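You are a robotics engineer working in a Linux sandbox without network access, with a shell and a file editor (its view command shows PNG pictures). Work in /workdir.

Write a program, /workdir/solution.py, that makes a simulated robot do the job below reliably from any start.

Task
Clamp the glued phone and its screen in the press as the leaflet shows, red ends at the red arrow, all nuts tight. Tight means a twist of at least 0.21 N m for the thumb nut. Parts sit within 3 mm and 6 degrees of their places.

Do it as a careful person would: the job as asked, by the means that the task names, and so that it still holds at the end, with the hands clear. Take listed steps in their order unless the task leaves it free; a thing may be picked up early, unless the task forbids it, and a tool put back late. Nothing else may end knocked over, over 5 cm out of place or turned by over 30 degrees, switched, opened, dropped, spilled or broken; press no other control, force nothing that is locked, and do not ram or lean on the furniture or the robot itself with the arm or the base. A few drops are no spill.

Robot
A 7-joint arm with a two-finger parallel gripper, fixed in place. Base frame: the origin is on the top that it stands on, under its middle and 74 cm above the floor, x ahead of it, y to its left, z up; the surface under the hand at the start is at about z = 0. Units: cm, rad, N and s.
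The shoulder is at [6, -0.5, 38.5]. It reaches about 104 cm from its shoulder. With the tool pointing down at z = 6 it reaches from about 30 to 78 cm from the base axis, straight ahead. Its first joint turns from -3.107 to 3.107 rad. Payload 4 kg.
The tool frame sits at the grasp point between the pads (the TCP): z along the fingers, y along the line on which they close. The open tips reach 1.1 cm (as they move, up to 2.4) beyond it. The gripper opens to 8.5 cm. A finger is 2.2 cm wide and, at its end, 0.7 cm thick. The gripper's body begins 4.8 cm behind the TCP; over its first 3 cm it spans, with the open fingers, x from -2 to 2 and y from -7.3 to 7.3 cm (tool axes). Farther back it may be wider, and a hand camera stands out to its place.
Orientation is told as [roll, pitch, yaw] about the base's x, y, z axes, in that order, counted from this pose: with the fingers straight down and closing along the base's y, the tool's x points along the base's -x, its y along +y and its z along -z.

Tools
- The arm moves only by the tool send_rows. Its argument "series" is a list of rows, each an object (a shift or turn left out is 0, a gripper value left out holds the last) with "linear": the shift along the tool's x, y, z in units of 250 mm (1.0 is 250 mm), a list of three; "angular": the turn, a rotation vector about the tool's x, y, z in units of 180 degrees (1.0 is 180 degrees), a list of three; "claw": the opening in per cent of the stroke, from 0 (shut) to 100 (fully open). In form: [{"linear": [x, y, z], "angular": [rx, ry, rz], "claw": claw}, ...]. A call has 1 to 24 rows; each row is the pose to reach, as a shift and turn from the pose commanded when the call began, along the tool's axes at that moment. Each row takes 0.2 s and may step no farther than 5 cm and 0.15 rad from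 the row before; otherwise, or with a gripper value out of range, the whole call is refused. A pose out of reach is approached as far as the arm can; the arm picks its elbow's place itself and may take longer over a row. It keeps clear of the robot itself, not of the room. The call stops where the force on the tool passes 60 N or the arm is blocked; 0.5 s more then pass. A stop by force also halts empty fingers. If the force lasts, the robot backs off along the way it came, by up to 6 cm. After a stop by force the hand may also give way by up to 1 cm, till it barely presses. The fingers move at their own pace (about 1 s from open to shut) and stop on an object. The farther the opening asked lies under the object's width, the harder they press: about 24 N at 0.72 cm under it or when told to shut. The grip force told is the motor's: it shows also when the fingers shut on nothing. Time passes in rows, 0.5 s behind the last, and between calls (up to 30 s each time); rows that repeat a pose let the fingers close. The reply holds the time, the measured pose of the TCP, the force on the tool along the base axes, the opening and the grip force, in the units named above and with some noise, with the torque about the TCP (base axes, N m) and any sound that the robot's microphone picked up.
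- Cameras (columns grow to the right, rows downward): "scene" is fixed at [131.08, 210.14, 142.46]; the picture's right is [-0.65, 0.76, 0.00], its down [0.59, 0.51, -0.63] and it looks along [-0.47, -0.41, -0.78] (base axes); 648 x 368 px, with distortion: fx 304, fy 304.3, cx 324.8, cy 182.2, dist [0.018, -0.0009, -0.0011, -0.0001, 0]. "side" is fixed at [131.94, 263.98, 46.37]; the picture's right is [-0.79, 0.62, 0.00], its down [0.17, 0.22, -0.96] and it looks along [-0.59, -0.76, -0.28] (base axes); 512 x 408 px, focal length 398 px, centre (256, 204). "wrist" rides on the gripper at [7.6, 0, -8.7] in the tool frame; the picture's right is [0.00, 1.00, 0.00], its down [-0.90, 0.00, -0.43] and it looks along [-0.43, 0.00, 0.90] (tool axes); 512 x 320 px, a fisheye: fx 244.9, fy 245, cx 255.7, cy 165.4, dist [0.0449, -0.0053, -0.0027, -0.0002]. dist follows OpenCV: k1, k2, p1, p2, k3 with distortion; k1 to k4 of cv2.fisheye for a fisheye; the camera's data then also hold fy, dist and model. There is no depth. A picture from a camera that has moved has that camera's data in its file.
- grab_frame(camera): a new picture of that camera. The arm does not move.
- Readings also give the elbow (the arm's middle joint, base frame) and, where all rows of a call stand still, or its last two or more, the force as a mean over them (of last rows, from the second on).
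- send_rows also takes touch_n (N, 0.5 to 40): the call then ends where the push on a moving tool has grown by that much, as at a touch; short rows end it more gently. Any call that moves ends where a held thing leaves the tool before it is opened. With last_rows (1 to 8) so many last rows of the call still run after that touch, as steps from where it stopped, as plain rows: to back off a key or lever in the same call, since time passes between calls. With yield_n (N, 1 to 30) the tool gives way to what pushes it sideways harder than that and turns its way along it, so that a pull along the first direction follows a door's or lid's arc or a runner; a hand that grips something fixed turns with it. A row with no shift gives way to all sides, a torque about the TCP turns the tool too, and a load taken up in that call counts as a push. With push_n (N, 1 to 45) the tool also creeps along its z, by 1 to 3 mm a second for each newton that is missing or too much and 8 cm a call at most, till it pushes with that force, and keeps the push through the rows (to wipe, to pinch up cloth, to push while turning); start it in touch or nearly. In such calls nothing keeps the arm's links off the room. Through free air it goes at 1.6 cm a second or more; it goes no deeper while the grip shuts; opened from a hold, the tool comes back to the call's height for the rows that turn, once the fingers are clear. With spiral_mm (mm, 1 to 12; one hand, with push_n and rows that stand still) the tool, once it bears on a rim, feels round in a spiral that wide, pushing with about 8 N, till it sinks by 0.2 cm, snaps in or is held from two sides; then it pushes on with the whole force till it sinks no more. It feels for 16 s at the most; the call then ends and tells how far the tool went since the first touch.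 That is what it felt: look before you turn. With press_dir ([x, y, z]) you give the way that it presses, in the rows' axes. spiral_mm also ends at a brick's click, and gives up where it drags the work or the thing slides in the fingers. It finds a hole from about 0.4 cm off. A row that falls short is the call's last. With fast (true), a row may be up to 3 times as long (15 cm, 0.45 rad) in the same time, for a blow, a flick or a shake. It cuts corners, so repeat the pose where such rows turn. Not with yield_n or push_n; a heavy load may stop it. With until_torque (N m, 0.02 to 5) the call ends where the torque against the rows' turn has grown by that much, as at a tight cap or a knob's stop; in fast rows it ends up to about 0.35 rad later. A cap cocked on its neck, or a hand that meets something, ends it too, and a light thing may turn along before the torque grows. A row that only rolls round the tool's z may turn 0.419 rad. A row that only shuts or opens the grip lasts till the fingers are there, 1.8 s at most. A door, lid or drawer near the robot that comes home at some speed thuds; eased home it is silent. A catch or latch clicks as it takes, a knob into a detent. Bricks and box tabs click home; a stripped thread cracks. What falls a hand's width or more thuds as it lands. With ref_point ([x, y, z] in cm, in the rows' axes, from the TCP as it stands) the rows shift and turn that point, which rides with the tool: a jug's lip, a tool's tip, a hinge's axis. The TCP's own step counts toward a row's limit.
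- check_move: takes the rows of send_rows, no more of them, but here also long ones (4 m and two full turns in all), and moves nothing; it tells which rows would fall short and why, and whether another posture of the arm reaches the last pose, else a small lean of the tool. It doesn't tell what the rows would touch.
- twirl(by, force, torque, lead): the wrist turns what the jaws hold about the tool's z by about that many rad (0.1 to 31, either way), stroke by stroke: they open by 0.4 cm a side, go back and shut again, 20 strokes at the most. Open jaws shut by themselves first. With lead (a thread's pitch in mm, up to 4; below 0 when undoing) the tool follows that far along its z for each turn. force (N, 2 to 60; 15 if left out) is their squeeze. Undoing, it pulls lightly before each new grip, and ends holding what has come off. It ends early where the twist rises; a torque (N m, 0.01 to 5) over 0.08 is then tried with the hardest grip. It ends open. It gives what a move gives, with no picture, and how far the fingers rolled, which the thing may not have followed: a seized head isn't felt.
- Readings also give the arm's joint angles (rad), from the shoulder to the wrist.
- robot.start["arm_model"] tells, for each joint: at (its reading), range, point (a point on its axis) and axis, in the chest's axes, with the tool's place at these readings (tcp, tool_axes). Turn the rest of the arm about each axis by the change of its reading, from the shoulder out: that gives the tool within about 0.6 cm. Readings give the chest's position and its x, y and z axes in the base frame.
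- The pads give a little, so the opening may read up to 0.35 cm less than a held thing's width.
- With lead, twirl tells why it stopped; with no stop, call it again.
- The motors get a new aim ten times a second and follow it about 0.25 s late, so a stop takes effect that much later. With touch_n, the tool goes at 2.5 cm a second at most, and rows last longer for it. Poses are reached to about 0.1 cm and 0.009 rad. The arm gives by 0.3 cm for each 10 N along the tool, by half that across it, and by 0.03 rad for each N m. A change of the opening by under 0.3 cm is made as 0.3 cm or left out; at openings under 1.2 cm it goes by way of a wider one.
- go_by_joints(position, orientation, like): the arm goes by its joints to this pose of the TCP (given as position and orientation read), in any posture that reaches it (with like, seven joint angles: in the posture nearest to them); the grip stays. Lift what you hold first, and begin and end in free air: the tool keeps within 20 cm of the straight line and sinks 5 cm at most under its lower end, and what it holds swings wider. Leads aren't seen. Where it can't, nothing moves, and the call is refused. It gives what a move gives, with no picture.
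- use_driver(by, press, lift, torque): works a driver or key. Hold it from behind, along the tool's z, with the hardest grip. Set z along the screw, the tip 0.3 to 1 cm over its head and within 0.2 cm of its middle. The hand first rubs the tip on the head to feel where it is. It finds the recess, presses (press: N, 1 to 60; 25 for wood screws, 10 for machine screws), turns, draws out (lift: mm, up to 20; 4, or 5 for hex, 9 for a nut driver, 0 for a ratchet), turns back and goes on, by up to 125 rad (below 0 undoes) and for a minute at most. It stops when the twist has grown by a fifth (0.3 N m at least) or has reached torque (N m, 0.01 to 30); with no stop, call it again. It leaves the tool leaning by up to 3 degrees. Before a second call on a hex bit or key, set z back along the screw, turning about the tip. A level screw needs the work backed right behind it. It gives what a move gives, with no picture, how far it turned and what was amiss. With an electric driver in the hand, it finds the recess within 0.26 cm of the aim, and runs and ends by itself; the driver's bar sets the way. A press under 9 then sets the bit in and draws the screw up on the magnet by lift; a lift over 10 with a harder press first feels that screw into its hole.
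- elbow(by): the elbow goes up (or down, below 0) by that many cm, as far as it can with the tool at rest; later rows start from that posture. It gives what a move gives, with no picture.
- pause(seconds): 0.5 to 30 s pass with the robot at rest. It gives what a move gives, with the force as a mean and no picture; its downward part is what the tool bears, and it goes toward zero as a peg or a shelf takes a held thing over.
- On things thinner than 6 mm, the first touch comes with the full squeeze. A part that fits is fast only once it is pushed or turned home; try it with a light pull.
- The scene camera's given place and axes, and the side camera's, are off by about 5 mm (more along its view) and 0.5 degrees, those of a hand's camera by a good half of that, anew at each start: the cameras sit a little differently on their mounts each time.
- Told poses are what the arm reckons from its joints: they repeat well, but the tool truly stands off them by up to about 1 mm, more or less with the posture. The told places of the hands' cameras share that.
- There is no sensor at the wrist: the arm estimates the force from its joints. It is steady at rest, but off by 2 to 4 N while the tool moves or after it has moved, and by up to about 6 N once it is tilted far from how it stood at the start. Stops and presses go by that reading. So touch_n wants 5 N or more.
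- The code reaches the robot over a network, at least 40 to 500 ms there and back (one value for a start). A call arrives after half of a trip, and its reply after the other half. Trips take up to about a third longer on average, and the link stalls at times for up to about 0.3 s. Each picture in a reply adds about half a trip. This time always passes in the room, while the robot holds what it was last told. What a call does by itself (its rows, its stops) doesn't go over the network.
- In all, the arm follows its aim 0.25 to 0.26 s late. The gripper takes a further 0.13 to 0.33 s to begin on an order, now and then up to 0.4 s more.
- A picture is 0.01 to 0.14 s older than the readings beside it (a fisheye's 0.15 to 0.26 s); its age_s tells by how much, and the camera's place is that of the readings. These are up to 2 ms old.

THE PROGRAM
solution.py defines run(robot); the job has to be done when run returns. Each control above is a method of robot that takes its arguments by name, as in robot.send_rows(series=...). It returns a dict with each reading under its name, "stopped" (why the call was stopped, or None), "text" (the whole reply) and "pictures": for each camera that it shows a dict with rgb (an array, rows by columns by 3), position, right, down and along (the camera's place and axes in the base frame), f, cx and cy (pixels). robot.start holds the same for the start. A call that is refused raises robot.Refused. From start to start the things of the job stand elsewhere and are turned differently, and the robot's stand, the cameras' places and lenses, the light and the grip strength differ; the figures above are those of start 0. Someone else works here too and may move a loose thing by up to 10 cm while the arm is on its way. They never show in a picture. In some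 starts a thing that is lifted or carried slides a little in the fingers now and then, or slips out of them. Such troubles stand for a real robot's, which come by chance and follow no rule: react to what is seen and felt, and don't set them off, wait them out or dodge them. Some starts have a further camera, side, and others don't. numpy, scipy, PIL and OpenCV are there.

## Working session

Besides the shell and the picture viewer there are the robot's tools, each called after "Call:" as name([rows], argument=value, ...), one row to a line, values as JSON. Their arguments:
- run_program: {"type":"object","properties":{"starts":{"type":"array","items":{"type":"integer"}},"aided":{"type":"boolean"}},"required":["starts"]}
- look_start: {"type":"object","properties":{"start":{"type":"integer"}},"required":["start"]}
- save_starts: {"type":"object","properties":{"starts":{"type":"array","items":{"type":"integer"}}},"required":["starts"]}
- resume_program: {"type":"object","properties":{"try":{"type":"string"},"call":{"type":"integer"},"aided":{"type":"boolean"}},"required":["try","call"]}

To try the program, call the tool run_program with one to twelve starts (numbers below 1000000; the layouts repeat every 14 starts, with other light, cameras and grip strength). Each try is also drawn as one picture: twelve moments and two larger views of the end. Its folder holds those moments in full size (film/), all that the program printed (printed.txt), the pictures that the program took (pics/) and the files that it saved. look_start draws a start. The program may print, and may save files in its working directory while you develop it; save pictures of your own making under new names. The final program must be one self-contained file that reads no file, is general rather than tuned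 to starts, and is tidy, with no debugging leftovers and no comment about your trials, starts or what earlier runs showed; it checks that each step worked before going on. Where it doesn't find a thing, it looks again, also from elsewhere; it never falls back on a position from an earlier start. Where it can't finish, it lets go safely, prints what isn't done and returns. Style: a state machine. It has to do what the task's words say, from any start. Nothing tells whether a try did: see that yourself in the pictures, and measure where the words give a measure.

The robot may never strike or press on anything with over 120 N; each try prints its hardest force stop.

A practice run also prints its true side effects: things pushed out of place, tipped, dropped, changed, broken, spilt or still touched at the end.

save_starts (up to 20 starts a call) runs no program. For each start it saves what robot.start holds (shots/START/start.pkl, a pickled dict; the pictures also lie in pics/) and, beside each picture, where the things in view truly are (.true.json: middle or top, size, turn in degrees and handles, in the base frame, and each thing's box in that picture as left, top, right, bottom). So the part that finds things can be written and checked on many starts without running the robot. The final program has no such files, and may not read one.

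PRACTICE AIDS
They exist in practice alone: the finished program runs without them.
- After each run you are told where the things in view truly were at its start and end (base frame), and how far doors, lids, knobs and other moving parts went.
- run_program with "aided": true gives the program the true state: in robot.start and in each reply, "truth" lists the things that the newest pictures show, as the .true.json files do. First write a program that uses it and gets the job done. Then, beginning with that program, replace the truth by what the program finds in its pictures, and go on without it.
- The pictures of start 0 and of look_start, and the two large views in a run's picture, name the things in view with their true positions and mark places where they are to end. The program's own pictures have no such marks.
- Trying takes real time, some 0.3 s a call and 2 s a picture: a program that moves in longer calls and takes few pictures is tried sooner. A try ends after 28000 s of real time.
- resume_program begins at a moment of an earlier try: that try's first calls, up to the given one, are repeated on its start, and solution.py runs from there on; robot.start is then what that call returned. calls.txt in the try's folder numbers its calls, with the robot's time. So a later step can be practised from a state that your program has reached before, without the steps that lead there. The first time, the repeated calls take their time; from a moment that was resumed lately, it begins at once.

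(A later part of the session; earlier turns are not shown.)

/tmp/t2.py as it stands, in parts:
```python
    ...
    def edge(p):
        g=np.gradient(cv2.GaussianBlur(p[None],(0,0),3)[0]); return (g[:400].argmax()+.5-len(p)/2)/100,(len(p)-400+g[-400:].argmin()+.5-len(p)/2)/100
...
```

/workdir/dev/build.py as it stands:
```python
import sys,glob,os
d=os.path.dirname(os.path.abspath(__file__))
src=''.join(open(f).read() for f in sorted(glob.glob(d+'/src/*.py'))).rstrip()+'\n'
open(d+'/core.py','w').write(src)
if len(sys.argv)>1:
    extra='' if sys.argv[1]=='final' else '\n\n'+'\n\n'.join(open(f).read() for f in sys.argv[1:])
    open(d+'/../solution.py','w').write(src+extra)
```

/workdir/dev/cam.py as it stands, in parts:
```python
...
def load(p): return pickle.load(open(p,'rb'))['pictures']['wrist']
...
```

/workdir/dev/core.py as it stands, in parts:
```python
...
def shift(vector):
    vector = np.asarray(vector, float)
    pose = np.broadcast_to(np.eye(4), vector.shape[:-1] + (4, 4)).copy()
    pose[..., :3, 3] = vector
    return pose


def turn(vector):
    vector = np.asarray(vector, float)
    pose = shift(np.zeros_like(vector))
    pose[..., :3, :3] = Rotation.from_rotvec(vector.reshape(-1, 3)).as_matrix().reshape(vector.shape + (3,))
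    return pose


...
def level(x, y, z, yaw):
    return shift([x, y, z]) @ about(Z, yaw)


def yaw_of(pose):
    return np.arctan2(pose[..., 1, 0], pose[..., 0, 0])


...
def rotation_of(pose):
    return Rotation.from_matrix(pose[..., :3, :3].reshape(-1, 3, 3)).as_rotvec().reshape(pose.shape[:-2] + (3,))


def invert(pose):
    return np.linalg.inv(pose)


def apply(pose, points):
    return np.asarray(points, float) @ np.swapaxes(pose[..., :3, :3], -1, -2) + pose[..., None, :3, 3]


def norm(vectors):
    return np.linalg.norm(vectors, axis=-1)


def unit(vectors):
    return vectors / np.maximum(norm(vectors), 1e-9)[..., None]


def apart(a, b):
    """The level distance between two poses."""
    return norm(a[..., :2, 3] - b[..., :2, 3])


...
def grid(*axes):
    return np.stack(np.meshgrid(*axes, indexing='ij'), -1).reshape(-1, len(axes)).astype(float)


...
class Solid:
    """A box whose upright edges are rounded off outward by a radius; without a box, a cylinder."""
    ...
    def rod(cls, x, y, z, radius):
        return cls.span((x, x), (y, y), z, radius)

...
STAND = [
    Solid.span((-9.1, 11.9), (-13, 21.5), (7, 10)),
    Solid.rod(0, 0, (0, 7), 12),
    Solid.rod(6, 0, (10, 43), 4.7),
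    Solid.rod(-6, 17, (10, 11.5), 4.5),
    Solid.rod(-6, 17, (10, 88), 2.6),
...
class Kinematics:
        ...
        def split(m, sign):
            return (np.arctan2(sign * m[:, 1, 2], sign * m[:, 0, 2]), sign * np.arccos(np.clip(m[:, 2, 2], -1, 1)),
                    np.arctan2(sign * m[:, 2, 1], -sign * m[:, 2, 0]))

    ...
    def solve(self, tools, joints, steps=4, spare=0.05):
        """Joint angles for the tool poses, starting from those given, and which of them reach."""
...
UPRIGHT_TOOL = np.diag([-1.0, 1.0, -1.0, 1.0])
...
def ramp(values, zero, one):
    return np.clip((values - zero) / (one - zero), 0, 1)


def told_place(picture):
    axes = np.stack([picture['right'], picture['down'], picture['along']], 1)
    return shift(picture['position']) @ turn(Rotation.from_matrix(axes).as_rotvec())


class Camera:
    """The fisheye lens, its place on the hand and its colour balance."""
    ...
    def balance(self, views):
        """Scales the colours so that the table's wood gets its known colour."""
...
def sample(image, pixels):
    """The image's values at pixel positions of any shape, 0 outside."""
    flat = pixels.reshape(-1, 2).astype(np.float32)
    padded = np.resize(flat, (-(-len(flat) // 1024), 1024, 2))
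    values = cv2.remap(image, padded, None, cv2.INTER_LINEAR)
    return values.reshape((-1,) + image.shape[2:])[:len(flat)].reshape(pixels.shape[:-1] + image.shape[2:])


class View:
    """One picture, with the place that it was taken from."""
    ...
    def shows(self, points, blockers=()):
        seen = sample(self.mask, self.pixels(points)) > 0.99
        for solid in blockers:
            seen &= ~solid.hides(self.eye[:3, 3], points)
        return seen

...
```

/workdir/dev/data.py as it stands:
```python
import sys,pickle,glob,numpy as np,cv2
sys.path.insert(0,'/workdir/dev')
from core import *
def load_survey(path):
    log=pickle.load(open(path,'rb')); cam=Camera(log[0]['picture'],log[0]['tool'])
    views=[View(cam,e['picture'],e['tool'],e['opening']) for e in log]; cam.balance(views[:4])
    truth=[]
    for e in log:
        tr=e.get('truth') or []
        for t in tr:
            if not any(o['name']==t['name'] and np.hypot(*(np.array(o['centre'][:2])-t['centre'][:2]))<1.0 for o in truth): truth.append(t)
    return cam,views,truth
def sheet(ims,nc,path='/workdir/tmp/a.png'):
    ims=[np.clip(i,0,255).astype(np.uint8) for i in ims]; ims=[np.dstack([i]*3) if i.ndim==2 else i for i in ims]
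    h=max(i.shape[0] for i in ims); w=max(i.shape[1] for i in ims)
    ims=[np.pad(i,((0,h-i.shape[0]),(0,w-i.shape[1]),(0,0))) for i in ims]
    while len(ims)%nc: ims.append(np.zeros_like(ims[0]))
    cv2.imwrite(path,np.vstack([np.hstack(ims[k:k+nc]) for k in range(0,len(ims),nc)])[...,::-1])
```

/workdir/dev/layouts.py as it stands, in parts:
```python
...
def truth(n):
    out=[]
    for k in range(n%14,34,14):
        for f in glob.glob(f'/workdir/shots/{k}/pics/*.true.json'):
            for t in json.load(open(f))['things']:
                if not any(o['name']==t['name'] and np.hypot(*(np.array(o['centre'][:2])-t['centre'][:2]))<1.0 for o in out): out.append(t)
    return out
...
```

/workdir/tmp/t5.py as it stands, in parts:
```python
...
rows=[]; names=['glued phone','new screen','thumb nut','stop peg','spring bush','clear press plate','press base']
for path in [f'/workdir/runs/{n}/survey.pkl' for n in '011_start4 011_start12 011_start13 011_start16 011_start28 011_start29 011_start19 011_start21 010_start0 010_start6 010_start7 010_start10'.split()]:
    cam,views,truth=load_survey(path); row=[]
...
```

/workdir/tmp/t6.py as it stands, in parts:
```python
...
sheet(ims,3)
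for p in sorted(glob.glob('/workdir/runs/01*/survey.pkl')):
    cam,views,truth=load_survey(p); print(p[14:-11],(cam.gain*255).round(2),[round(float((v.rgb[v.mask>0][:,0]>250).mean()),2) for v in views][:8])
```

View /workdir/tmp/a.png

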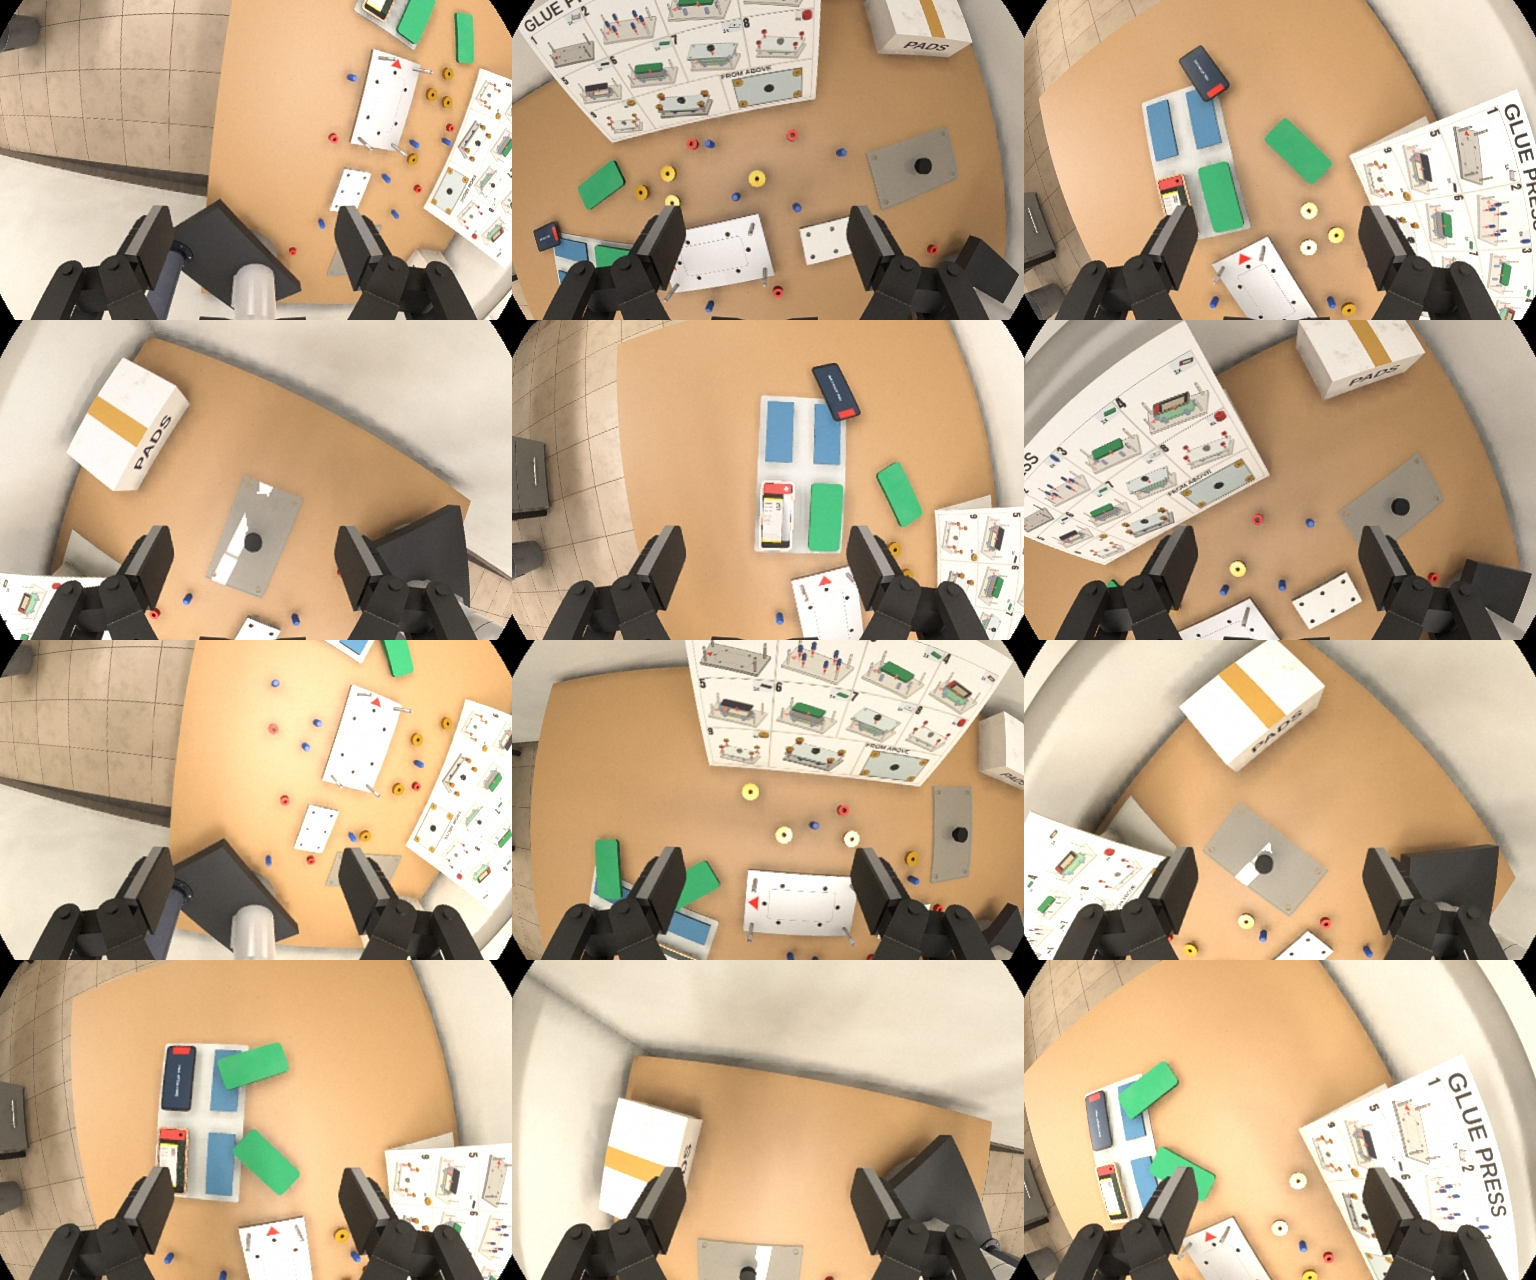

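```bash
cd /workdir && python3 - <<'E'
import pickle
d=pickle.load(open('runs/003_start8/base0.pkl','rb')); print(type(d),d.keys()); print(d['pictures']['wrist'].keys() if 'pictures' in d else '')
d=pickle.load(open('runs/006_start6/pa0.pkl','rb')); print(d.keys()); d=pickle.load(open('runs/006_start6/pa0_r.pkl','rb')); print(d.keys())
E
cat dev/base.py | head -60; sed -n '/^def run/,$p' runs/006_start6/solution.py | head -70
```

```text
<class 'dict'> dict_keys(['stopped', 'text', 'taken', 'truth', 'pictures'])
dict_keys(['position', 'right', 'down', 'along', 'f', 'cx', 'cy', 'fy', 'dist', 'model', 'age_s', 'rgb'])
dict_keys(['stopped', 'text', 'taken', 'truth', 'pictures'])
dict_keys(['stopped', 'text', 'time_s', 'position', 'orientation', 'contact_force', 'mean force', 'ft_torque', 'opening', 'grasp_force', 'joint angles', 'elbow', "joints allow a turn about the tool's z of", 'chest position', 'chest axes', 'truth', 'pictures'])
import numpy as np, cv2, math, pickle
from scipy.spatial.transform import Rotation as Rot
R0 = np.diag([-1.0, 1.0, -1.0])
def rpy2R(o): return Rot.from_euler('xyz', o).as_matrix() @ R0
def R2rpy(R): return Rot.from_matrix(R @ R0).as_euler('xyz')
def rv(v): return Rot.from_rotvec(v).as_matrix()
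def Rz(a): return rv([0,0,a])
class Arm:
    def __init__(s, robot):
        s.r=robot; s.last=robot.start; s.n=0
        s.p=np.array(s.last['position'],float); s.R=rpy2R(s.last['orientation'])
    def meas(s): return np.array(s.last['position'],float), rpy2R(s.last['orientation'])
    def sync(s): s.p,s.R=s.meas()
    def rows(s, poses, claw=None, **kw):
        ser=[]
        for p,R in poses:
            row={'linear':list(map(float,s.R.T@(p-s.p)/25)),'angular':list(map(float,Rot.from_matrix(s.R.T@R).as_rotvec()/np.pi))}
            if claw is not None: row['claw']=float(claw)
            ser.append(row)
        s.last=s.r.send_rows(series=ser, **kw)
        if s.last['stopped']: s.sync()
        else: s.p,s.R=poses[-1]
        return s.last
    def go(s,p,R=None,claw=None,step=4.0,astep=0.12,hold=0,**kw):
        p=np.array(p,float); R=s.R if R is None else R
        if np.linalg.norm(p-s.p)>1e-6 or R is not s.R: s.sync()
        w=Rot.from_matrix(R@s.R.T).as_rotvec(); n=max(1,int(np.ceil(max(np.linalg.norm(p-s.p)/step,np.linalg.norm(w)/astep))))
        ps=[(s.p+(p-s.p)*k/n, rv(w*k/n)@s.R) for k in range(1,n+1)]+[(p,R)]*hold
        for i in range(0,len(ps),22):
            r=s.rows(ps[i:i+22],claw,**kw)
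            if r['stopped']: print('STOP',r['stopped']); break
        return r
    def snap(s,name,cam='wrist'):
        r=s.r.grab_frame(camera=cam); pic=r['pictures'][cam]
        pickle.dump({k:v for k,v in r.items()},open(name+'.pkl','wb'))
        return r
def run(robot):
    a=Arm(robot); k=Kin(robot.start)
    B=np.array([37.5,-2,0]); by=np.radians(-148); Rb=Rz(by); RT=Rz(by)@R0
    jgo(a,k,[42,0,22],RT); r=snap(a,'o'); nuts=tr(r,'thumb nut'); print([n['centre'] for n in nuts])
    for i,(xy,h,off) in enumerate((((51.5,-7.4),(-6.99,0),0),((43.5,-15.7),(6.99,0),.15),((42.6,-22.7),(4,3.73),.3))):
        a.go([*xy,14],RT,claw=45,hold=2); snap(a,f'pa{i}'); a.go([*xy,4.2],step=2,hold=1); snap(a,f'pb{i}')
        P('grip',a.go(a.p,claw=5,hold=4)); snap(a,f'pc{i}')
        a.go([*xy,14]); H=B+Rb@[h[0]+off,h[1],0]; a.go(H+[0,0,14]); a.go(H+[0,0,6.1],step=2,hold=2); r=snap(a,f'pd{i}'); print(tr(r,'stop peg'),H)
        P('down',a.go(H+[0,0,4.3],step=.15,touch_n=6))
        r=robot.send_rows(series=[{'linear':[0,0,0]}]*3,push_n=10,spiral_mm=4); a.last=r; a.sync(); P('spiral',r); print(r['text'])
        r=snap(a,f'pe{i}')
        P('open',a.go(a.p,claw=35,hold=3)); a.go(a.p*[1,1,0]+[0,0,14]); r=snap(a,f'pf{i}'); print([t for t in tr(r,'stop peg') if np.hypot(*(np.array(t['centre'])-H)[:2])<3])
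    # plate
    R=Rz(np.radians(-50+180))@R0
    a.go([70.7,-12.5,14],R,claw=70,hold=2); snap(a,'la'); a.go([70.7,-12.5,4.0],step=2); P('grip',a.go(a.p,claw=25,hold=4))
    a.go([70.7,-12.5,15],hold=2); snap(a,'lb'); a.go(B+[0,0,15],RT); a.go(B+[0,0,12.8],hold=2); r=snap(a,'lc'); print(tr(r,'clear press plate'))
    P('plate',a.go(B+[0,0,7],step=.25,touch_n=8)); r=snap(a,'ld'); print(tr(r,'clear press plate'))
    P('open',a.go(a.p,claw=70,hold=3)); a.go(B+[0,0,16],claw=45); r=snap(a,'le'); print(tr(r,'clear press plate'))
    # bush
    H=B+Rb@[-9,4.5,0]
    a.go([59.8,-15.5,16],RT,claw=50); a.go([59.8,-15.5,2.7],step=2,hold=1); P('grip',a.go(a.p,claw=12,hold=4))
    a.go([59.8,-15.5,14]); a.go(H+[0,0,14]); a.go(H+[0,0,11.3],hold=2); r=snap(a,'ba'); print(tr(r,'spring bush'),H)
    P('bush',a.go(H+[0,0,7],step=.25,touch_n=6)); snap(a,'bb'); P('open',a.go(a.p,claw=45,hold=3)); a.go(H+[0,0,16],claw=60); r=snap(a,'bc'); print(tr(r,'spring bush'))
    # nut
    n=min(nuts,key=lambda t:np.hypot(t['centre'][0]-55,t['centre'][1])); xy=n['centre'][:2]; print(n)
    a.go([*xy,16]); a.go([*xy,2.6],step=2,hold=1); P('grip',a.go(a.p,claw=25,hold=4))
    a.go([*xy,14]); a.go(H+[0,0,14]); a.go(H+[0,0,11.2],hold=2); r=snap(a,'na'); print(tr(r,'thumb nut'),H)
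    P('nut',a.go(H+[0,0,9],step=.15,touch_n=6)); r=snap(a,'nb'); print(tr(r,'thumb nut'))
    for i in range(4):
        r=robot.twirl(by=6.28,force=20,torque=.3,lead=1.25); a.last=r; a.sync(); print(r['text']); r=snap(a,f'nc{i}'); print([t for t in tr(r,'thumb nut') if t['centre'][2]>3])
```

```bash
cd /workdir && cat > tmp/t7.py <<'E'
from layouts import truth
import numpy as np
for n in range(14):
    T=truth(n); print('L',n, '; '.join(f"{t['name'].split()[-1]} {t['centre']} y{t['yaw']:.0f} t{t['tilt']}" for t in T if t['name'] in('press base','silicone pad','glued phone','new screen','stacking board')))
print({t['name']:(t['size']) for t in truth(0)+truth(1)})
print([t for t in truth(0) if 'leaf' in t['name'] or 'carton' in t['name']])
E
./py tmp/t7.py
```

```text
L 0 base [42.2, 27.0, 4.1] y155 t0; pad [77.2, 18.4, 0.5] y-71 t0; phone [63.9, 40.1, 1.6] y-144 t0; screen [76.4, 49.1, 1.3] y-144 t0; pad [59.8, 8.4, 0.5] y-173 t0
L 1 base [47.6, 22.7, 4.1] y-135 t0; pad [77.2, 49.1, 1.4] y-36 t8; phone [54.4, 51.7, 1.6] y-149 t0; screen [67.7, 59.5, 1.3] y-149 t0; pad [64.0, 37.3, 1.1] y-100 t6
L 2 base [53.4, 17.1, 4.1] y-133 t0; pad [81.6, 19.8, 0.5] y63 t0; phone [64.7, 38.3, 1.6] y-148 t0; screen [91.0, 42.0, 0.9] y53 t7; pad [69.4, 30.7, 1.7] y-148 t0
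L 3 base [37.0, 27.0, 4.1] y0 t0; pad [-0.2, 43.4, 1.5] y-128 t9; phone [20.8, 9.3, 0.4] y4 t0; screen [-0.2, 30.6, 1.3] y2 t0; pad [16.9, 42.1, 1.7] y-168 t0
L 4 base [31.2, 18.4, 4.1] y-127 t0; pad [-3.9, 47.0, 0.5] y62 t0; phone [10.7, 23.5, 1.6] y0 t0; screen [-4.7, 23.6, 1.3] y0 t0; pad [10.8, 39.7, 1.2] y-54 t6
L 5 base [38.2, 5.4, 4.1] y-32 t0; pad [58.9, 22.8, 1.7] y42 t0; phone [41.1, 29.0, 1.0] y-28 t5; screen [58.8, 36.3, 1.3] y-130 t0; pad [70.6, 11.6, 0.5] y163 t0
L 6 base [37.5, -2.0, 4.1] y-148 t0; pad [22.9, 32.1, 1.4] y8 t8; phone [22.4, 11.3, 1.6] y-51 t0; screen [12.7, 23.2, 1.3] y-51 t0; pad [36.7, 23.7, 0.8] y-164 t2
L 7 base [35.9, 13.9, 4.1] y-100 t0; pad [-1.2, 40.9, 1.3] y99 t8; phone [13.7, 32.1, 1.6] y-79 t0; screen [-11.8, 35.8, 1.0] y-21 t8; pad [45.7, 45.8, 0.5] y-162 t0
L 8 base [30.7, 28.5, 4.1] y2 t0; pad [23.6, 1.5, 0.5] y113 t0; phone [6.1, 25.0, 1.6] y-7 t0; screen [-12.1, 33.2, 1.3] y-6 t13; pad [-0.8, 42.6, 1.1] y83 t6
L 9 base [41.7, 29.1, 4.1] y-17 t0; pad [81.9, 40.0, 1.4] y104 t8; phone [60.5, 34.1, 1.2] y-60 t16; screen [76.1, 52.4, 1.3] y-151 t0; pad [63.0, -2.9, 0.5] y-127 t0
L 10 base [31.6, 25.9, 4.1] y3 t0; pad [-15.8, 46.8, 1.2] y151 t7; phone [15.9, 11.9, 0.4] y5 t0; screen [-9.1, 31.9, 1.3] y-9 t0; pad [3.8, 45.7, 1.2] y-97 t7
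L 11 base [49.4, 15.6, 4.1] y-139 t0; pad [95.3, 27.7, 1.2] y142 t6; phone [56.0, 38.4, 0.4] y23 t0; screen [85.3, 40.1, 1.3] y-146 t0; pad [70.3, 25.2, 1.7] y125 t0
L 12 base [48.8, -10.6, 4.1] y-45 t0; pad [42.8, 20.1, 0.5] y118 t0; phone [35.1, 10.7, 1.6] y139 t0; screen [20.2, 19.8, 1.3] y135 t0; pad [22.3, -16.9, 0.5] y-42 t0
L 13 base [56.7, -27.2, 4.1] y53 t0; pad [20.4, -19.1, 1.7] y-98 t0; phone [35.4, -29.0, 1.6] y78 t0; screen [17.1, -29.9, 1.3] y5 t0; pad [32.5, -10.5, 0.8] y141 t3
{'press base': [21.0, 12.4, 8.2], 'silicone pad': [12.3, 5.8, 1.0], 'glued phone': [12.4, 5.9, 0.7], 'new screen': [12.4, 5.9, 0.3], 'clear press plate': [20.6, 11.6, 3.8], 'stop peg': [1.4, 1.4, 3.8], 'spring bush': [2.0, 2.0, 1.4], 'thumb nut': [3.0, 3.0, 1.5]}
[]
```

```bash
cd /workdir && cat > dev/src/45_fit.py <<'E'
# ---------------------------------------------------------------------------- measuring by outlines

BLUER, REDDER, GREENER, DARKER = (-1, 0, 1), (1, -1, 0), (-1, 1, 0), (0, -0.6, 0)


@dataclass
class Outline:
    """Points whose convex hull shows as an edge. The tint tells inside from outside; without it, any change does."""
    points: np.ndarray
    tint: tuple = None

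    @classmethod
    def around(cls, tint, *solids):
        angles = np.arange(32) * math.pi / 16 + 0.01
        rim = np.c_[np.cos(angles), np.sin(angles), 0 * angles]
        return cls(np.vstack([apply(solid.pose, np.sign(rim) * solid.half + rim * solid.radius + side * solid.half[2] * Z)
                              for solid in solids for side in (-1, 1)]), tint)

    def moved(self, pose):
        return Outline(apply(pose, self.points), self.tint)

    def trace(self, eye):
        """Points along the edge as it shows from the eye, some three pixels apart."""
        rays = self.points - eye
        ahead = unit(rays.mean(0))
        across = unit(np.cross(ahead, np.eye(3)[np.abs(ahead).argmin()]))
        flat = rays @ np.c_[across, np.cross(ahead, across)] / np.maximum(rays @ ahead, 0.1)[:, None]
        hull = cv2.convexHull(flat.astype(np.float32), returnPoints=False).ravel()
        loop = rays[np.r_[hull, hull[0]]]
        along = np.r_[0, np.cumsum(norm(np.diff(unit(loop), axis=0)))]
        places = np.linspace(0, along[-1], int(np.clip(along[-1] / 0.012, 10, 120)), endpoint=False)
        return [eye + np.stack([np.interp(places + nudge, along, axis) for axis in loop.T], 1) for nudge in (1e-4, 1e-3)]


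def find_edges(view, pose, outlines, blockers, reach):
    """Rows of: a point on an outline, the edge's normal, the pixel where it was found and how clearly."""
    eye, rows = view.eye[:3, 3], [np.zeros((0, 8))]
    for outline in outlines:
        placed = outline.moved(pose)
        points, ahead = placed.trace(eye)
        pixels = view.pixels(points)
        normals = unit(view.pixels(ahead) - pixels)[:, ::-1] * (1, -1)
        normals *= np.sign((normals * (pixels - pixels.mean(0))).sum())
        span = max(reach * view.camera.focal[0] / norm(points - eye).mean(), 1.5)
        offsets = np.arange(-round(2 * span) - 3, round(2 * span) + 4) / 2
        lines = pixels[:, None] + offsets[:, None] * normals[:, None]
        colours = sample(view.colours, lines)
        steps = colours[:, :-4] - colours[:, 4:]
        steps = norm(steps) / 1.5 if outline.tint is None else steps @ outline.tint
        steps *= sample(view.mask, lines[:, 2:-2]) > 0.99
        peaks = (steps[:, 1:-1] >= steps[:, :-2]) & (steps[:, 1:-1] > steps[:, 2:])
        best = (peaks * steps[:, 1:-1].clip(0, 0.35) / (1 + (offsets[3:-3] / span) ** 2)).argmax(1)
        before, peak, after = (steps[np.arange(len(best)), best + k] for k in range(3))
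        offset = offsets[best + 3] + np.clip(0.25 * (after - before) / np.maximum(2 * peak - before - after, 1e-6), -0.3, 0.3)
        clear = ramp(peak, 0.04, 0.14) * peaks[np.arange(len(best)), best]
        found = np.c_[apply(invert(pose), points), normals, pixels + offset[:, None] * normals, clear]
        rows.append(found[view.shows(points + 0.15 * unit(eye - points), blockers)])
    return np.vstack(rows)


def twist(values):
    return shift(values[:3]) @ turn(values[3:])


def fit(outlines, pose, views, slack, blockers=(), reach=0.6, frame=None, camera_slack=(0,) * 6):
    """Lays the outlines on the pictures' edges; returns the pose and the share of the edges that bear it out.

    The slack tells how far the pose may be off, along and about the axes of the frame. With camera_slack,
    the camera's place on the hand is measured as well.
    """
    frame = shift(pose[:3, 3]) if frame is None else frame
    camera, scales = views[0].camera, np.r_[slack, camera_slack]
    local, correction, values = invert(frame) @ pose, camera.correction, np.zeros(12)

    def settle(values):
        camera.correction = correction @ twist(values[6:] * scales[6:])
        return frame @ twist(values[:6] * scales[:6]) @ local

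    def misses(values):
        placed = settle(values)
        return np.concatenate([((view.pixels(apply(placed, rows[:, :3])) - rows[:, 5:7]) * rows[:, 3:5]).sum(1)
                               for view, rows in zip(views, edges)])

    for span in (reach, reach, reach / 2, reach / 4, 0.1, 0.05):
        edges = [find_edges(view, settle(values), outlines, blockers, span) for view in views]
        clear, miss = np.vstack(edges)[:, 7], misses(values)
        if clear.sum() < 6:
            settle(0 * values)
            return pose, 0.0
        slopes = np.stack([(misses(values + 1e-3 * step) - miss) * 1e3 if scale else 0 * miss
                           for step, scale in zip(np.eye(12), scales)], 1)
        for _ in range(5):
            spread = max(0.5, 1.5 * np.median(np.abs(miss[clear > 0])))
            weights = clear / (1 + (miss / spread) ** 2) ** 2 / (1 + spread ** 2)
            change = -np.linalg.solve(slopes.T * weights @ slopes + np.eye(12), slopes.T @ (weights * miss) + values)
            values, miss = values + change, miss + slopes @ change
    return settle(values), float((clear * (np.abs(miss) < 1)).sum() / max(len(clear), 12))


E
cat >> dev/data.py <<'E'
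def load_close(folder,names,opening=8.5):
    views=[];cam=None;truth=[]
    for n in names:
        d=pickle.load(open(f'/workdir/runs/{folder}/{n}.pkl','rb')); p=d['pictures']['wrist']; op=opening
        if os.path.exists(f'/workdir/runs/{folder}/{n}_r.pkl'): op=pickle.load(open(f'/workdir/runs/{folder}/{n}_r.pkl','rb'))['opening']
        if cam is None:
            st=pickle.load(open(f'/workdir/shots/{folder.split("start")[1]}/start.pkl','rb')); T=shift(st['position'])@turn(Rotation.from_euler('xyz',st['orientation']).as_rotvec())@UPRIGHT_TOOL
            cam=Camera(st['pictures']['wrist'],T)
        v=View(cam,p,told_place(p)@invert(cam.mount),op); v.truth=d.get('truth'); views.append(v)
    cam.balance(views)
    return cam,views
def draw(view,items,zoom=1,centre=None,half=None):
    im=np.clip(view.colours*160,0,255).astype(np.uint8); o=np.zeros(2)
    if centre is not None:
        p=view.pixels(np.array(centre,float)); h=int(245/norm(centre-view.eye[:3,3])*half); o=np.round(p)-h
        im=cv2.warpAffine(im,np.float32([[1,0,-o[0]],[0,1,-o[1]]]),(2*h,2*h)); zoom=zoom/(2*h)
    im=cv2.resize(im,None,fx=zoom,fy=zoom,interpolation=cv2.INTER_CUBIC)
    for outlines,pose in items:
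        for ol in outlines:
            for q in view.pixels(ol.moved(pose).trace(view.eye[:3,3])[0]): cv2.circle(im,tuple(((q-o+.5)*zoom*4-2).astype(int).tolist()),3,(255,0,255),-1,cv2.LINE_AA,2)
    return im
def true_pose(t):
    return level(*t['centre'][:2],t['centre'][2]-t['size'][2]/2,math.radians(t['yaw']))
def rectify(view,pose,hx,hy,z,res):
    ax,ay=np.arange(-hx,hx,res)+res/2,np.arange(-hy,hy,res)+res/2
    return np.ascontiguousarray(sample(view.colours,view.pixels(apply(pose,grid(ax,ay,[z])))).reshape(len(ax),-1,3).transpose(1,0,2)[::-1]*160)
E
sed -i 's/^import sys,pickle,glob/import sys,os,pickle,glob/' dev/data.py
cat > tmp/t8.py <<'E'
from data import *
import time
HOLES=[(-6.99,0),(6.99,0),(-4,-3.73),(4,3.73),(-4,3.73),(4,-3.73)]
OL=[Outline.around(BLUER,Solid.span((-10.5,10.5),(-6.2,6.2),(0,1.4)))]+[Outline.around(DARKER,Solid.rod(x,y,(1.4,1.4),.43)) for x,y in HOLES]+[Outline(np.array([(-9.9,0,1.4),(-8.1,1.45,1.4),(-8.1,-1.45,1.4)]),REDDER)]
cam,views=load_close('003_start8',[f'base{i}' for i in range(5)]+['phone1','plate1','peg0','peg1','nut0','bush0','bush1'])
t=[t for t in views[0].truth if t['name']=='press base'][0]; P=true_pose(t); print(t)
for ols in (OL[1:7],OL,OL[:1]):
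    cam.correction=np.eye(4); t0=time.time()
    Q,s=fit(ols,P,views[:5],(1,1,0,0,0,.1),camera_slack=(.3,.3,.3,.01,.01,.01),reach=.8); print(Q[:3,3].round(3),np.degrees(yaw_of(Q)).round(2),s,cam.correction[:3,3].round(3),np.degrees(rotation_of(cam.correction)).round(2),time.time()-t0)
cam.correction=np.eye(4);Q,s=fit(OL,P,views[:5],(1,1,0,0,0,.1),camera_slack=(.3,.3,.3,.01,.01,.01),reach=.8)
for v in views[:5]:
    for o in (OL[1:7],OL[:1]):
        R,s=fit(o,Q,[v],(1,1,1,0,0,.1),reach=.3); print((invert(Q)@R)[:3,3].round(3),round(s,2),end=' | ')
    print()
ims=[draw(views[0],[(OL,Q)],1.5),rectify(views[0],Q,12,8,1.4,1/32)]
v=views[5]
for n in ('glued phone','new screen'):
    t=[t for t in v.truth if t['name']==n]; print(t)
    if t: ims.append(rectify(v,true_pose(t[0]),8,4,t[0]['size'][2],1/48))
sheet(ims,2)
E
python3 dev/build.py && ./py tmp/t8.py
```

```text
{'name': 'press base', 'centre': [30.7, 28.5, 4.1], 'size': [21.0, 12.4, 8.2], 'yaw': 2.0, 'tilt': 0, 'foot_top_z': [0.0, 8.2]}
[30.699 28.433  0.   ] 2.02 0.9987508482138315 [-0.001 -0.04  -0.103] [-0.13  0.27  0.17] 0.2469944953918457
[30.695 28.433  0.   ] 2.06 0.8402752241046659 [-0.062  0.007 -0.093] [0.   0.4  0.15] 0.31168174743652344
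[30.694 28.437  0.   ] 2.09 0.7476429609202464 [-0.082 -0.025 -0.098] [-0.06  0.44  0.12] 0.08669662475585938
[ 0.011  0.007 -0.021] 1.0 | [-0.009 -0.003  0.021] 0.93 | 
[-0.001 -0.004 -0.04 ] 1.0 | [-0.002 -0.01  -0.042] 0.97 | 
[ 0.002  0.001 -0.015] 1.0 | [-0.003  0.007  0.007] 0.94 | 
[-0.05  -0.018 -0.106] 1.0 | [ 0.098 -0.004 -0.009] 0.57 | 
[-0.021  0.013 -0.039] 0.96 | [-0.132  0.076 -0.033] 0.38 | 
[{'name': 'glued phone', 'centre': [6.1, 25.0, 1.6], 'size': [12.4, 5.9, 0.7], 'yaw': -7.0, 'tilt': 0, 'foot_top_z': [1.2, 1.9]}]
[{'name': 'new screen', 'centre': [-12.1, 33.2, 1.3], 'size': [12.4, 5.9, 0.3], 'yaw': -6.0, 'tilt': 13, 'foot_top_z': [0.5, 2.1]}]
```

View /workdir/tmp/a.png

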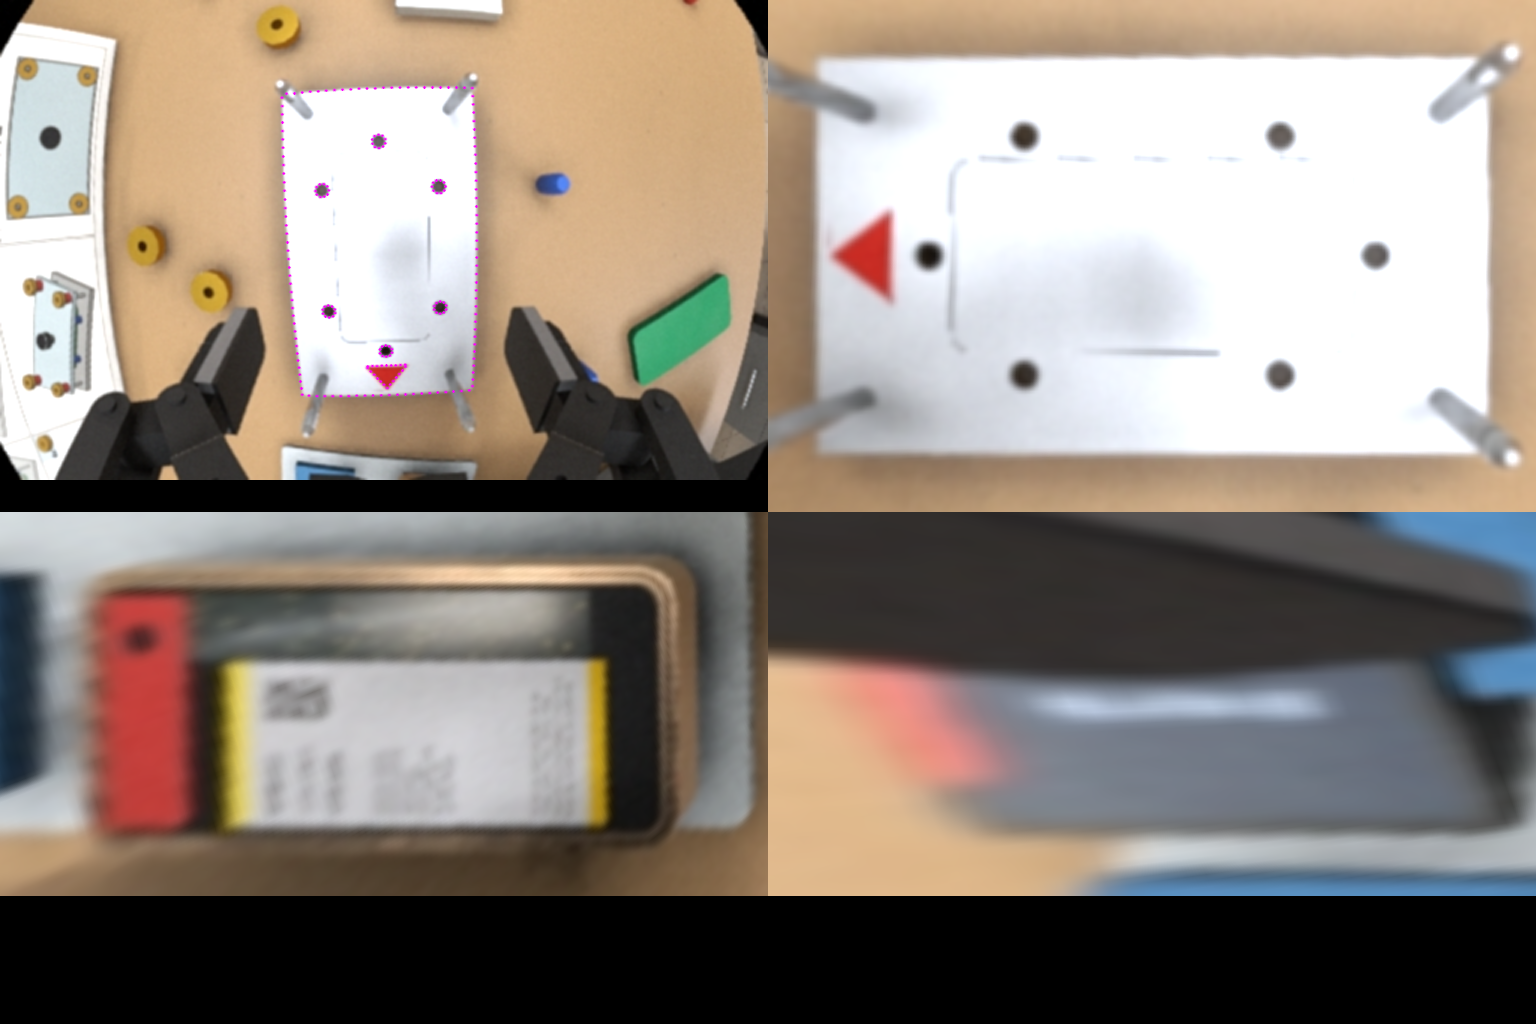

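```bash
cd /workdir && cat > tmp/t8.py <<'E'
from data import *
import time
HOLES=[(-6.99,0),(6.99,0),(-4,-3.73),(4,3.73),(-4,3.73),(4,-3.73)]
H=[Outline.around(DARKER,Solid.rod(x,y,(1.4,1.4),.43)) for x,y in HOLES]
cam,views=load_close('003_start8',[f'base{i}' for i in range(5)])
t=[t for t in views[0].truth if t['name']=='press base'][0]; P=true_pose(t)
Q,s=fit(H,P,views[:5],(1,1,0,0,0,.1),camera_slack=(.3,.3,.3,.01,.01,.01),reach=.8)
for name,o in (('hull',Outline.around(BLUER,Solid.span((-10.5,10.5),(-6.2,6.2),(0,1.4)))),('topBR',Outline.around(BLUER,Solid.span((-10.5,10.5),(-6.2,6.2),(1.4,1.4)))),('topB',Outline.around((0,0,1),Solid.span((-10.5,10.5),(-6.2,6.2),(1.4,1.4)))),('hull.2',Outline.around(BLUER,Solid.span((-10.5,10.5),(-6.2,6.2),(0.2,1.4))))):
    print(name,end=': ')
    for v in views[:5]:
        R,s=fit([o],Q,[v],(1,1,1,0,0,.1),reach=.3); print((invert(Q)@R)[:3,3].round(2),round(s,2),end=' | ')
    print()
o=[Outline.around(BLUER,Solid.span((-10.5,10.5),(-6.2,6.2),(0,1.4)))]
sheet([draw(v,[(o,Q)],640,Q[:3,3],14) for v in views[3:5]],2)
E
./py tmp/t8.py
```

```text
hull: [-0.03 -0.    0.04] 0.93 | [-0.01 -0.02 -0.03] 0.97 | [-0.02  0.02  0.03] 0.94 | [ 0.05 -0.    0.  ] 0.56 | [-0.15  0.1  -0.01] 0.37 | 
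topBR: [-0.03 -0.    0.04] 0.93 | [-0.01 -0.02 -0.03] 0.97 | [-0.01  0.02  0.02] 0.94 | [ 0.05 -0.01  0.  ] 0.88 | [ 0.05 -0.05  0.07] 0.92 | 
topB: [ 0.    0.   -0.05] 0.94 | [-0.02 -0.01 -0.06] 0.98 | [-0.01  0.02 -0.04] 0.97 | [ 0.02 -0.01 -0.02] 0.84 | [ 0.04 -0.05  0.08] 0.9 | 
hull.2: [-0.03 -0.    0.04] 0.93 | [-0.01 -0.02 -0.03] 0.97 | [-0.02  0.02  0.03] 0.94 | [ 0.08 -0.01  0.01] 0.58 | [-0.16  0.12 -0.02] 0.37 | 
```

View /workdir/tmp/a.png

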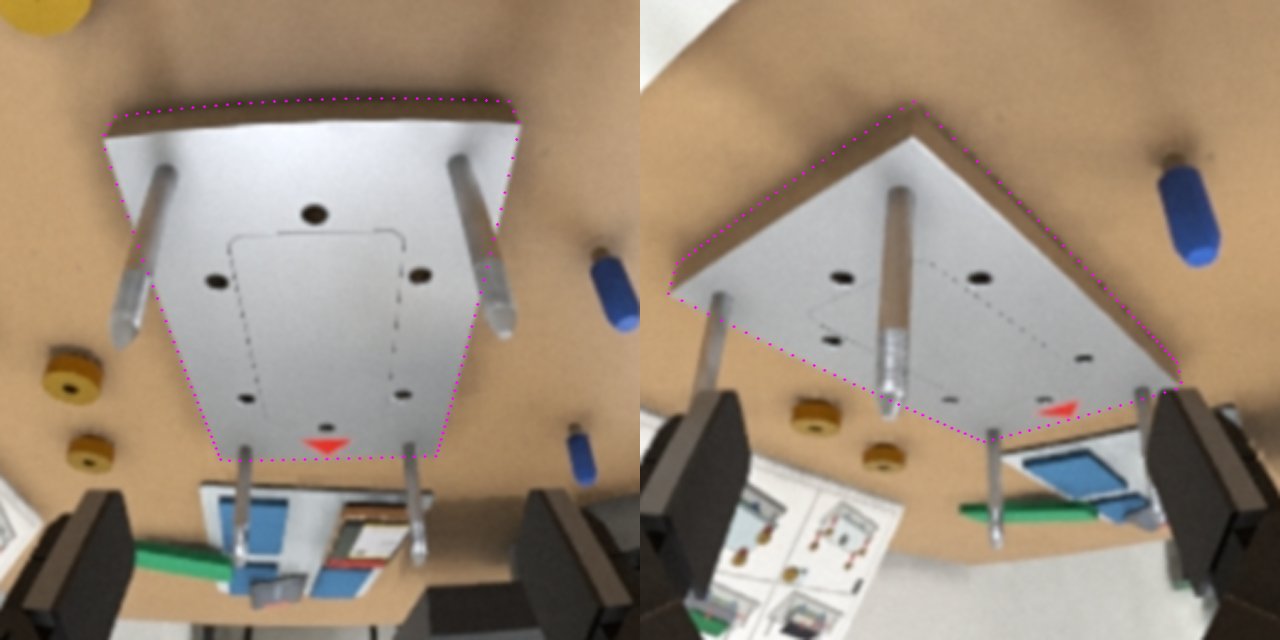

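```bash
cd /workdir && cat > tmp/t9.py <<'E'
from data import *
from layouts import truth as ltruth
HOLES=[(-6.99,0),(6.99,0),(-4,-3.73),(4,3.73),(-4,3.73),(4,-3.73)]
OL=[Outline.around((0,0,1),Solid.span((-10.5,10.5),(-6.2,6.2),(1.4,1.4)))]+[Outline.around(DARKER,Solid.rod(x,y,(1.4,1.4),.43)) for x,y in HOLES]+[Outline(np.array([(-9.9,0,1.4),(-8.1,1.45,1.4),(-8.1,-1.45,1.4)]),REDDER)]
ring=lambda r,z:[(r*math.cos(a),r*math.sin(a),z) for a in np.arange(4)*1.57]
PR={'peg':('stop peg',[(0,0,2.4)]),'bush':('spring bush',ring(.7,1.2)),'nut':('thumb nut',ring(.95,1.5)),'pad':('silicone pad',ring(1.5,1)),'scr':('new screen',[(0,1.6,.3),(3,-1.6,.3),(4.5,0,.3)]),'scr red':('new screen',[(-5,0,.3)]),
'ph red':('glued phone',[(-5,-.5,.7)]),'label':('glued phone',[(1.5,-1,.7)]),'ph dark':('glued phone',[(5.3,0,.7),(0,1.8,.7)]),'plate':('clear press plate',[(6,3,.8),(-6,-3,.8),(6,-3,.8)]),'knob':('clear press plate',[(0,0,3.8)]),'base':('press base',[(0,0,1.4),(6,2,1.4)]),'arrow':('press base',[(-8.7,0,1.4)]),'wood':('spring bush',ring(3,0))}
S={k:[] for k in PR}
for path in sorted(glob.glob('/workdir/runs/01*/survey.pkl')):
    cam,views,truth=load_survey(path)
    if path.split('/')[-2] in('010_start0','010_start9','011_start13'): continue
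    t=[t for t in truth if t['name']=='press base'][0]
    Q,s=fit(OL,true_pose(t),views[1:],(1,1,0,0,0,.1),STAND,camera_slack=(.3,.3,.3,.01,.01,.01),reach=1.2); print(path[14:-11],(invert(true_pose(t))@Q)[:2,3].round(2),round(s,2),cam.correction[:3,3].round(2),np.degrees(rotation_of(cam.correction)).round(2))
    for k,(n,pts) in PR.items():
        for t in truth:
            if t['name']==n:
                P=apply(true_pose(t),pts)
                for v in views[1:]:
                    ok=v.shows(P,STAND)&(norm(P-v.eye[:3,3])<60); S[k]+=list(sample(v.colours,v.pixels(P))[ok])
for k,c in S.items():
    r,g,b=(np.array(c)+.03).T; f=lambda x:np.percentile(x,[2,10,50,90,98]).round(2)
    print(f'{k:8}',len(r),'u',f(np.log(r/g)),'v',f(np.log(g/b)),'g',f(g))
E
./py tmp/t9.py
```

```text
010_start1 [-0.06  0.05] 0.99 [0.13 0.2  0.03] [-0.08  0.43  0.05]
010_start10 [-0.03  0.2 ] 0.98 [ 0.05 -0.1   0.47] [-0.18  0.33 -0.04]
010_start11 [-0.09  0.12] 0.98 [-0.    0.14  0.04] [-0.32 -0.22  0.11]
010_start2 [ 0.12 -0.13] 0.98 [-0.01 -0.03 -0.37] [-0.03  0.11  0.24]
010_start3 [0.1  0.02] 0.99 [ 0.08  0.02 -0.32] [-0.14  0.23  0.02]
010_start5 [-0.07  0.13] 0.98 [ 0.18  0.05 -0.72] [-0.08 -0.14  0.09]
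010_start6 [-0.   -0.02] 0.99 [ 0.01  0.13 -0.43] [-0.   -0.06  0.04]
010_start7 [-0.03 -0.06] 0.98 [ 0.05  0.15 -0.14] [-0.13  0.29  0.25]
010_start8 [-0.07 -0.08] 0.98 [ 0.1  -0.04 -0.09] [-0.19  0.27  0.06]
011_start12 [-0.01 -0.1 ] 0.97 [ 0.05  0.49 -0.15] [-0.24 -0.18 -0.03]
011_start16 [0.08 0.01] 0.97 [ 0.1  -0.17 -0.01] [-0.06  0.06  0.05]
011_start19 [-0.1 -0. ] 0.98 [-0.14  0.36 -0.35] [-0.32  0.19 -0.04]
011_start21 [0.01 0.04] 0.92 [ 0.04  0.21 -1.15] [ 0.06  0.21 -0.05]
011_start28 [0.12 0.01] 0.98 [ 0.24  0.24 -0.11] [-0.17 -0.14  0.14]
011_start29 [ 0.04 -0.15] 0.97 [0.08 0.   0.31] [ 0.29  0.09 -0.31]
011_start4 [0.1  0.01] 0.98 [ 0.04  0.1  -0.4 ] [-0.15  0.52  0.1 ]
peg      245 u [-0.45 -0.41 -0.33 -0.23 -0.16] v [-0.62 -0.6  -0.54 -0.44 -0.33] g [0.39 0.47 0.58 0.85 1.01]
bush     648 u [0.45 0.64 0.77 0.9  0.98] v [0.06 0.08 0.12 0.18 0.22] g [0.4  0.48 0.61 0.74 0.8 ]
nut      573 u [-0.07 -0.03  0.18  0.23  0.24] v [-0.    0.2   0.85  0.96  1.  ] g [0.84 0.95 1.27 1.81 2.05]
pad      322 u [-1.01 -1.   -0.96 -0.9  -0.88] v [0.35 0.36 0.38 0.41 0.44] g [0.86 0.98 1.1  1.23 1.3 ]
scr      121 u [-0.41 -0.23 -0.15 -0.05 -0.03] v [-0.38 -0.28 -0.21 -0.1  -0.07] g [0.31 0.41 0.48 0.88 1.33]
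scr red  38 u [0.49 0.82 1.1  1.28 1.37] v [-0.02  0.02  0.09  0.18  0.24] g [0.38 0.4  0.48 0.69 0.97]
ph red   46 u [0.76 0.82 0.91 1.01 1.12] v [0.01 0.01 0.06 0.08 0.11] g [0.43 0.46 0.56 0.64 0.67]
label    50 u [-0.04 -0.01  0.01  0.02  0.02] v [-0.06 -0.03 -0.01  0.02  0.03] g [1.16 1.21 1.38 1.54 1.63]
ph dark  100 u [-0.17 -0.11  0.02  0.15  0.2 ] v [-0.01  0.04  0.14  0.42  0.57] g [0.27 0.3  0.4  0.6  1.17]
plate    126 u [-0.02  0.02  0.03  0.05  0.06] v [-0.03  0.04  0.07  0.1   0.11] g [0.73 0.84 0.99 1.11 1.7 ]
knob     45 u [-0.04 -0.03 -0.    0.03  0.03] v [-0.06 -0.04 -0.01  0.04  0.05] g [0.21 0.24 0.33 0.38 0.44]
base     98 u [-0.05 -0.04 -0.02 -0.    0.01] v [-0.06 -0.05 -0.03 -0.01 -0.  ] g [1.22 1.27 1.57 1.9  2.08]
arrow    46 u [0.72 0.79 1.17 1.35 1.43] v [-0.01  0.02  0.09  0.16  0.18] g [0.35 0.37 0.46 0.56 0.66]
wood     611 u [0.05 0.16 0.19 0.21 0.23] v [0.17 0.21 0.26 0.3  0.33] g [0.79 0.88 1.04 1.17 1.23]
```

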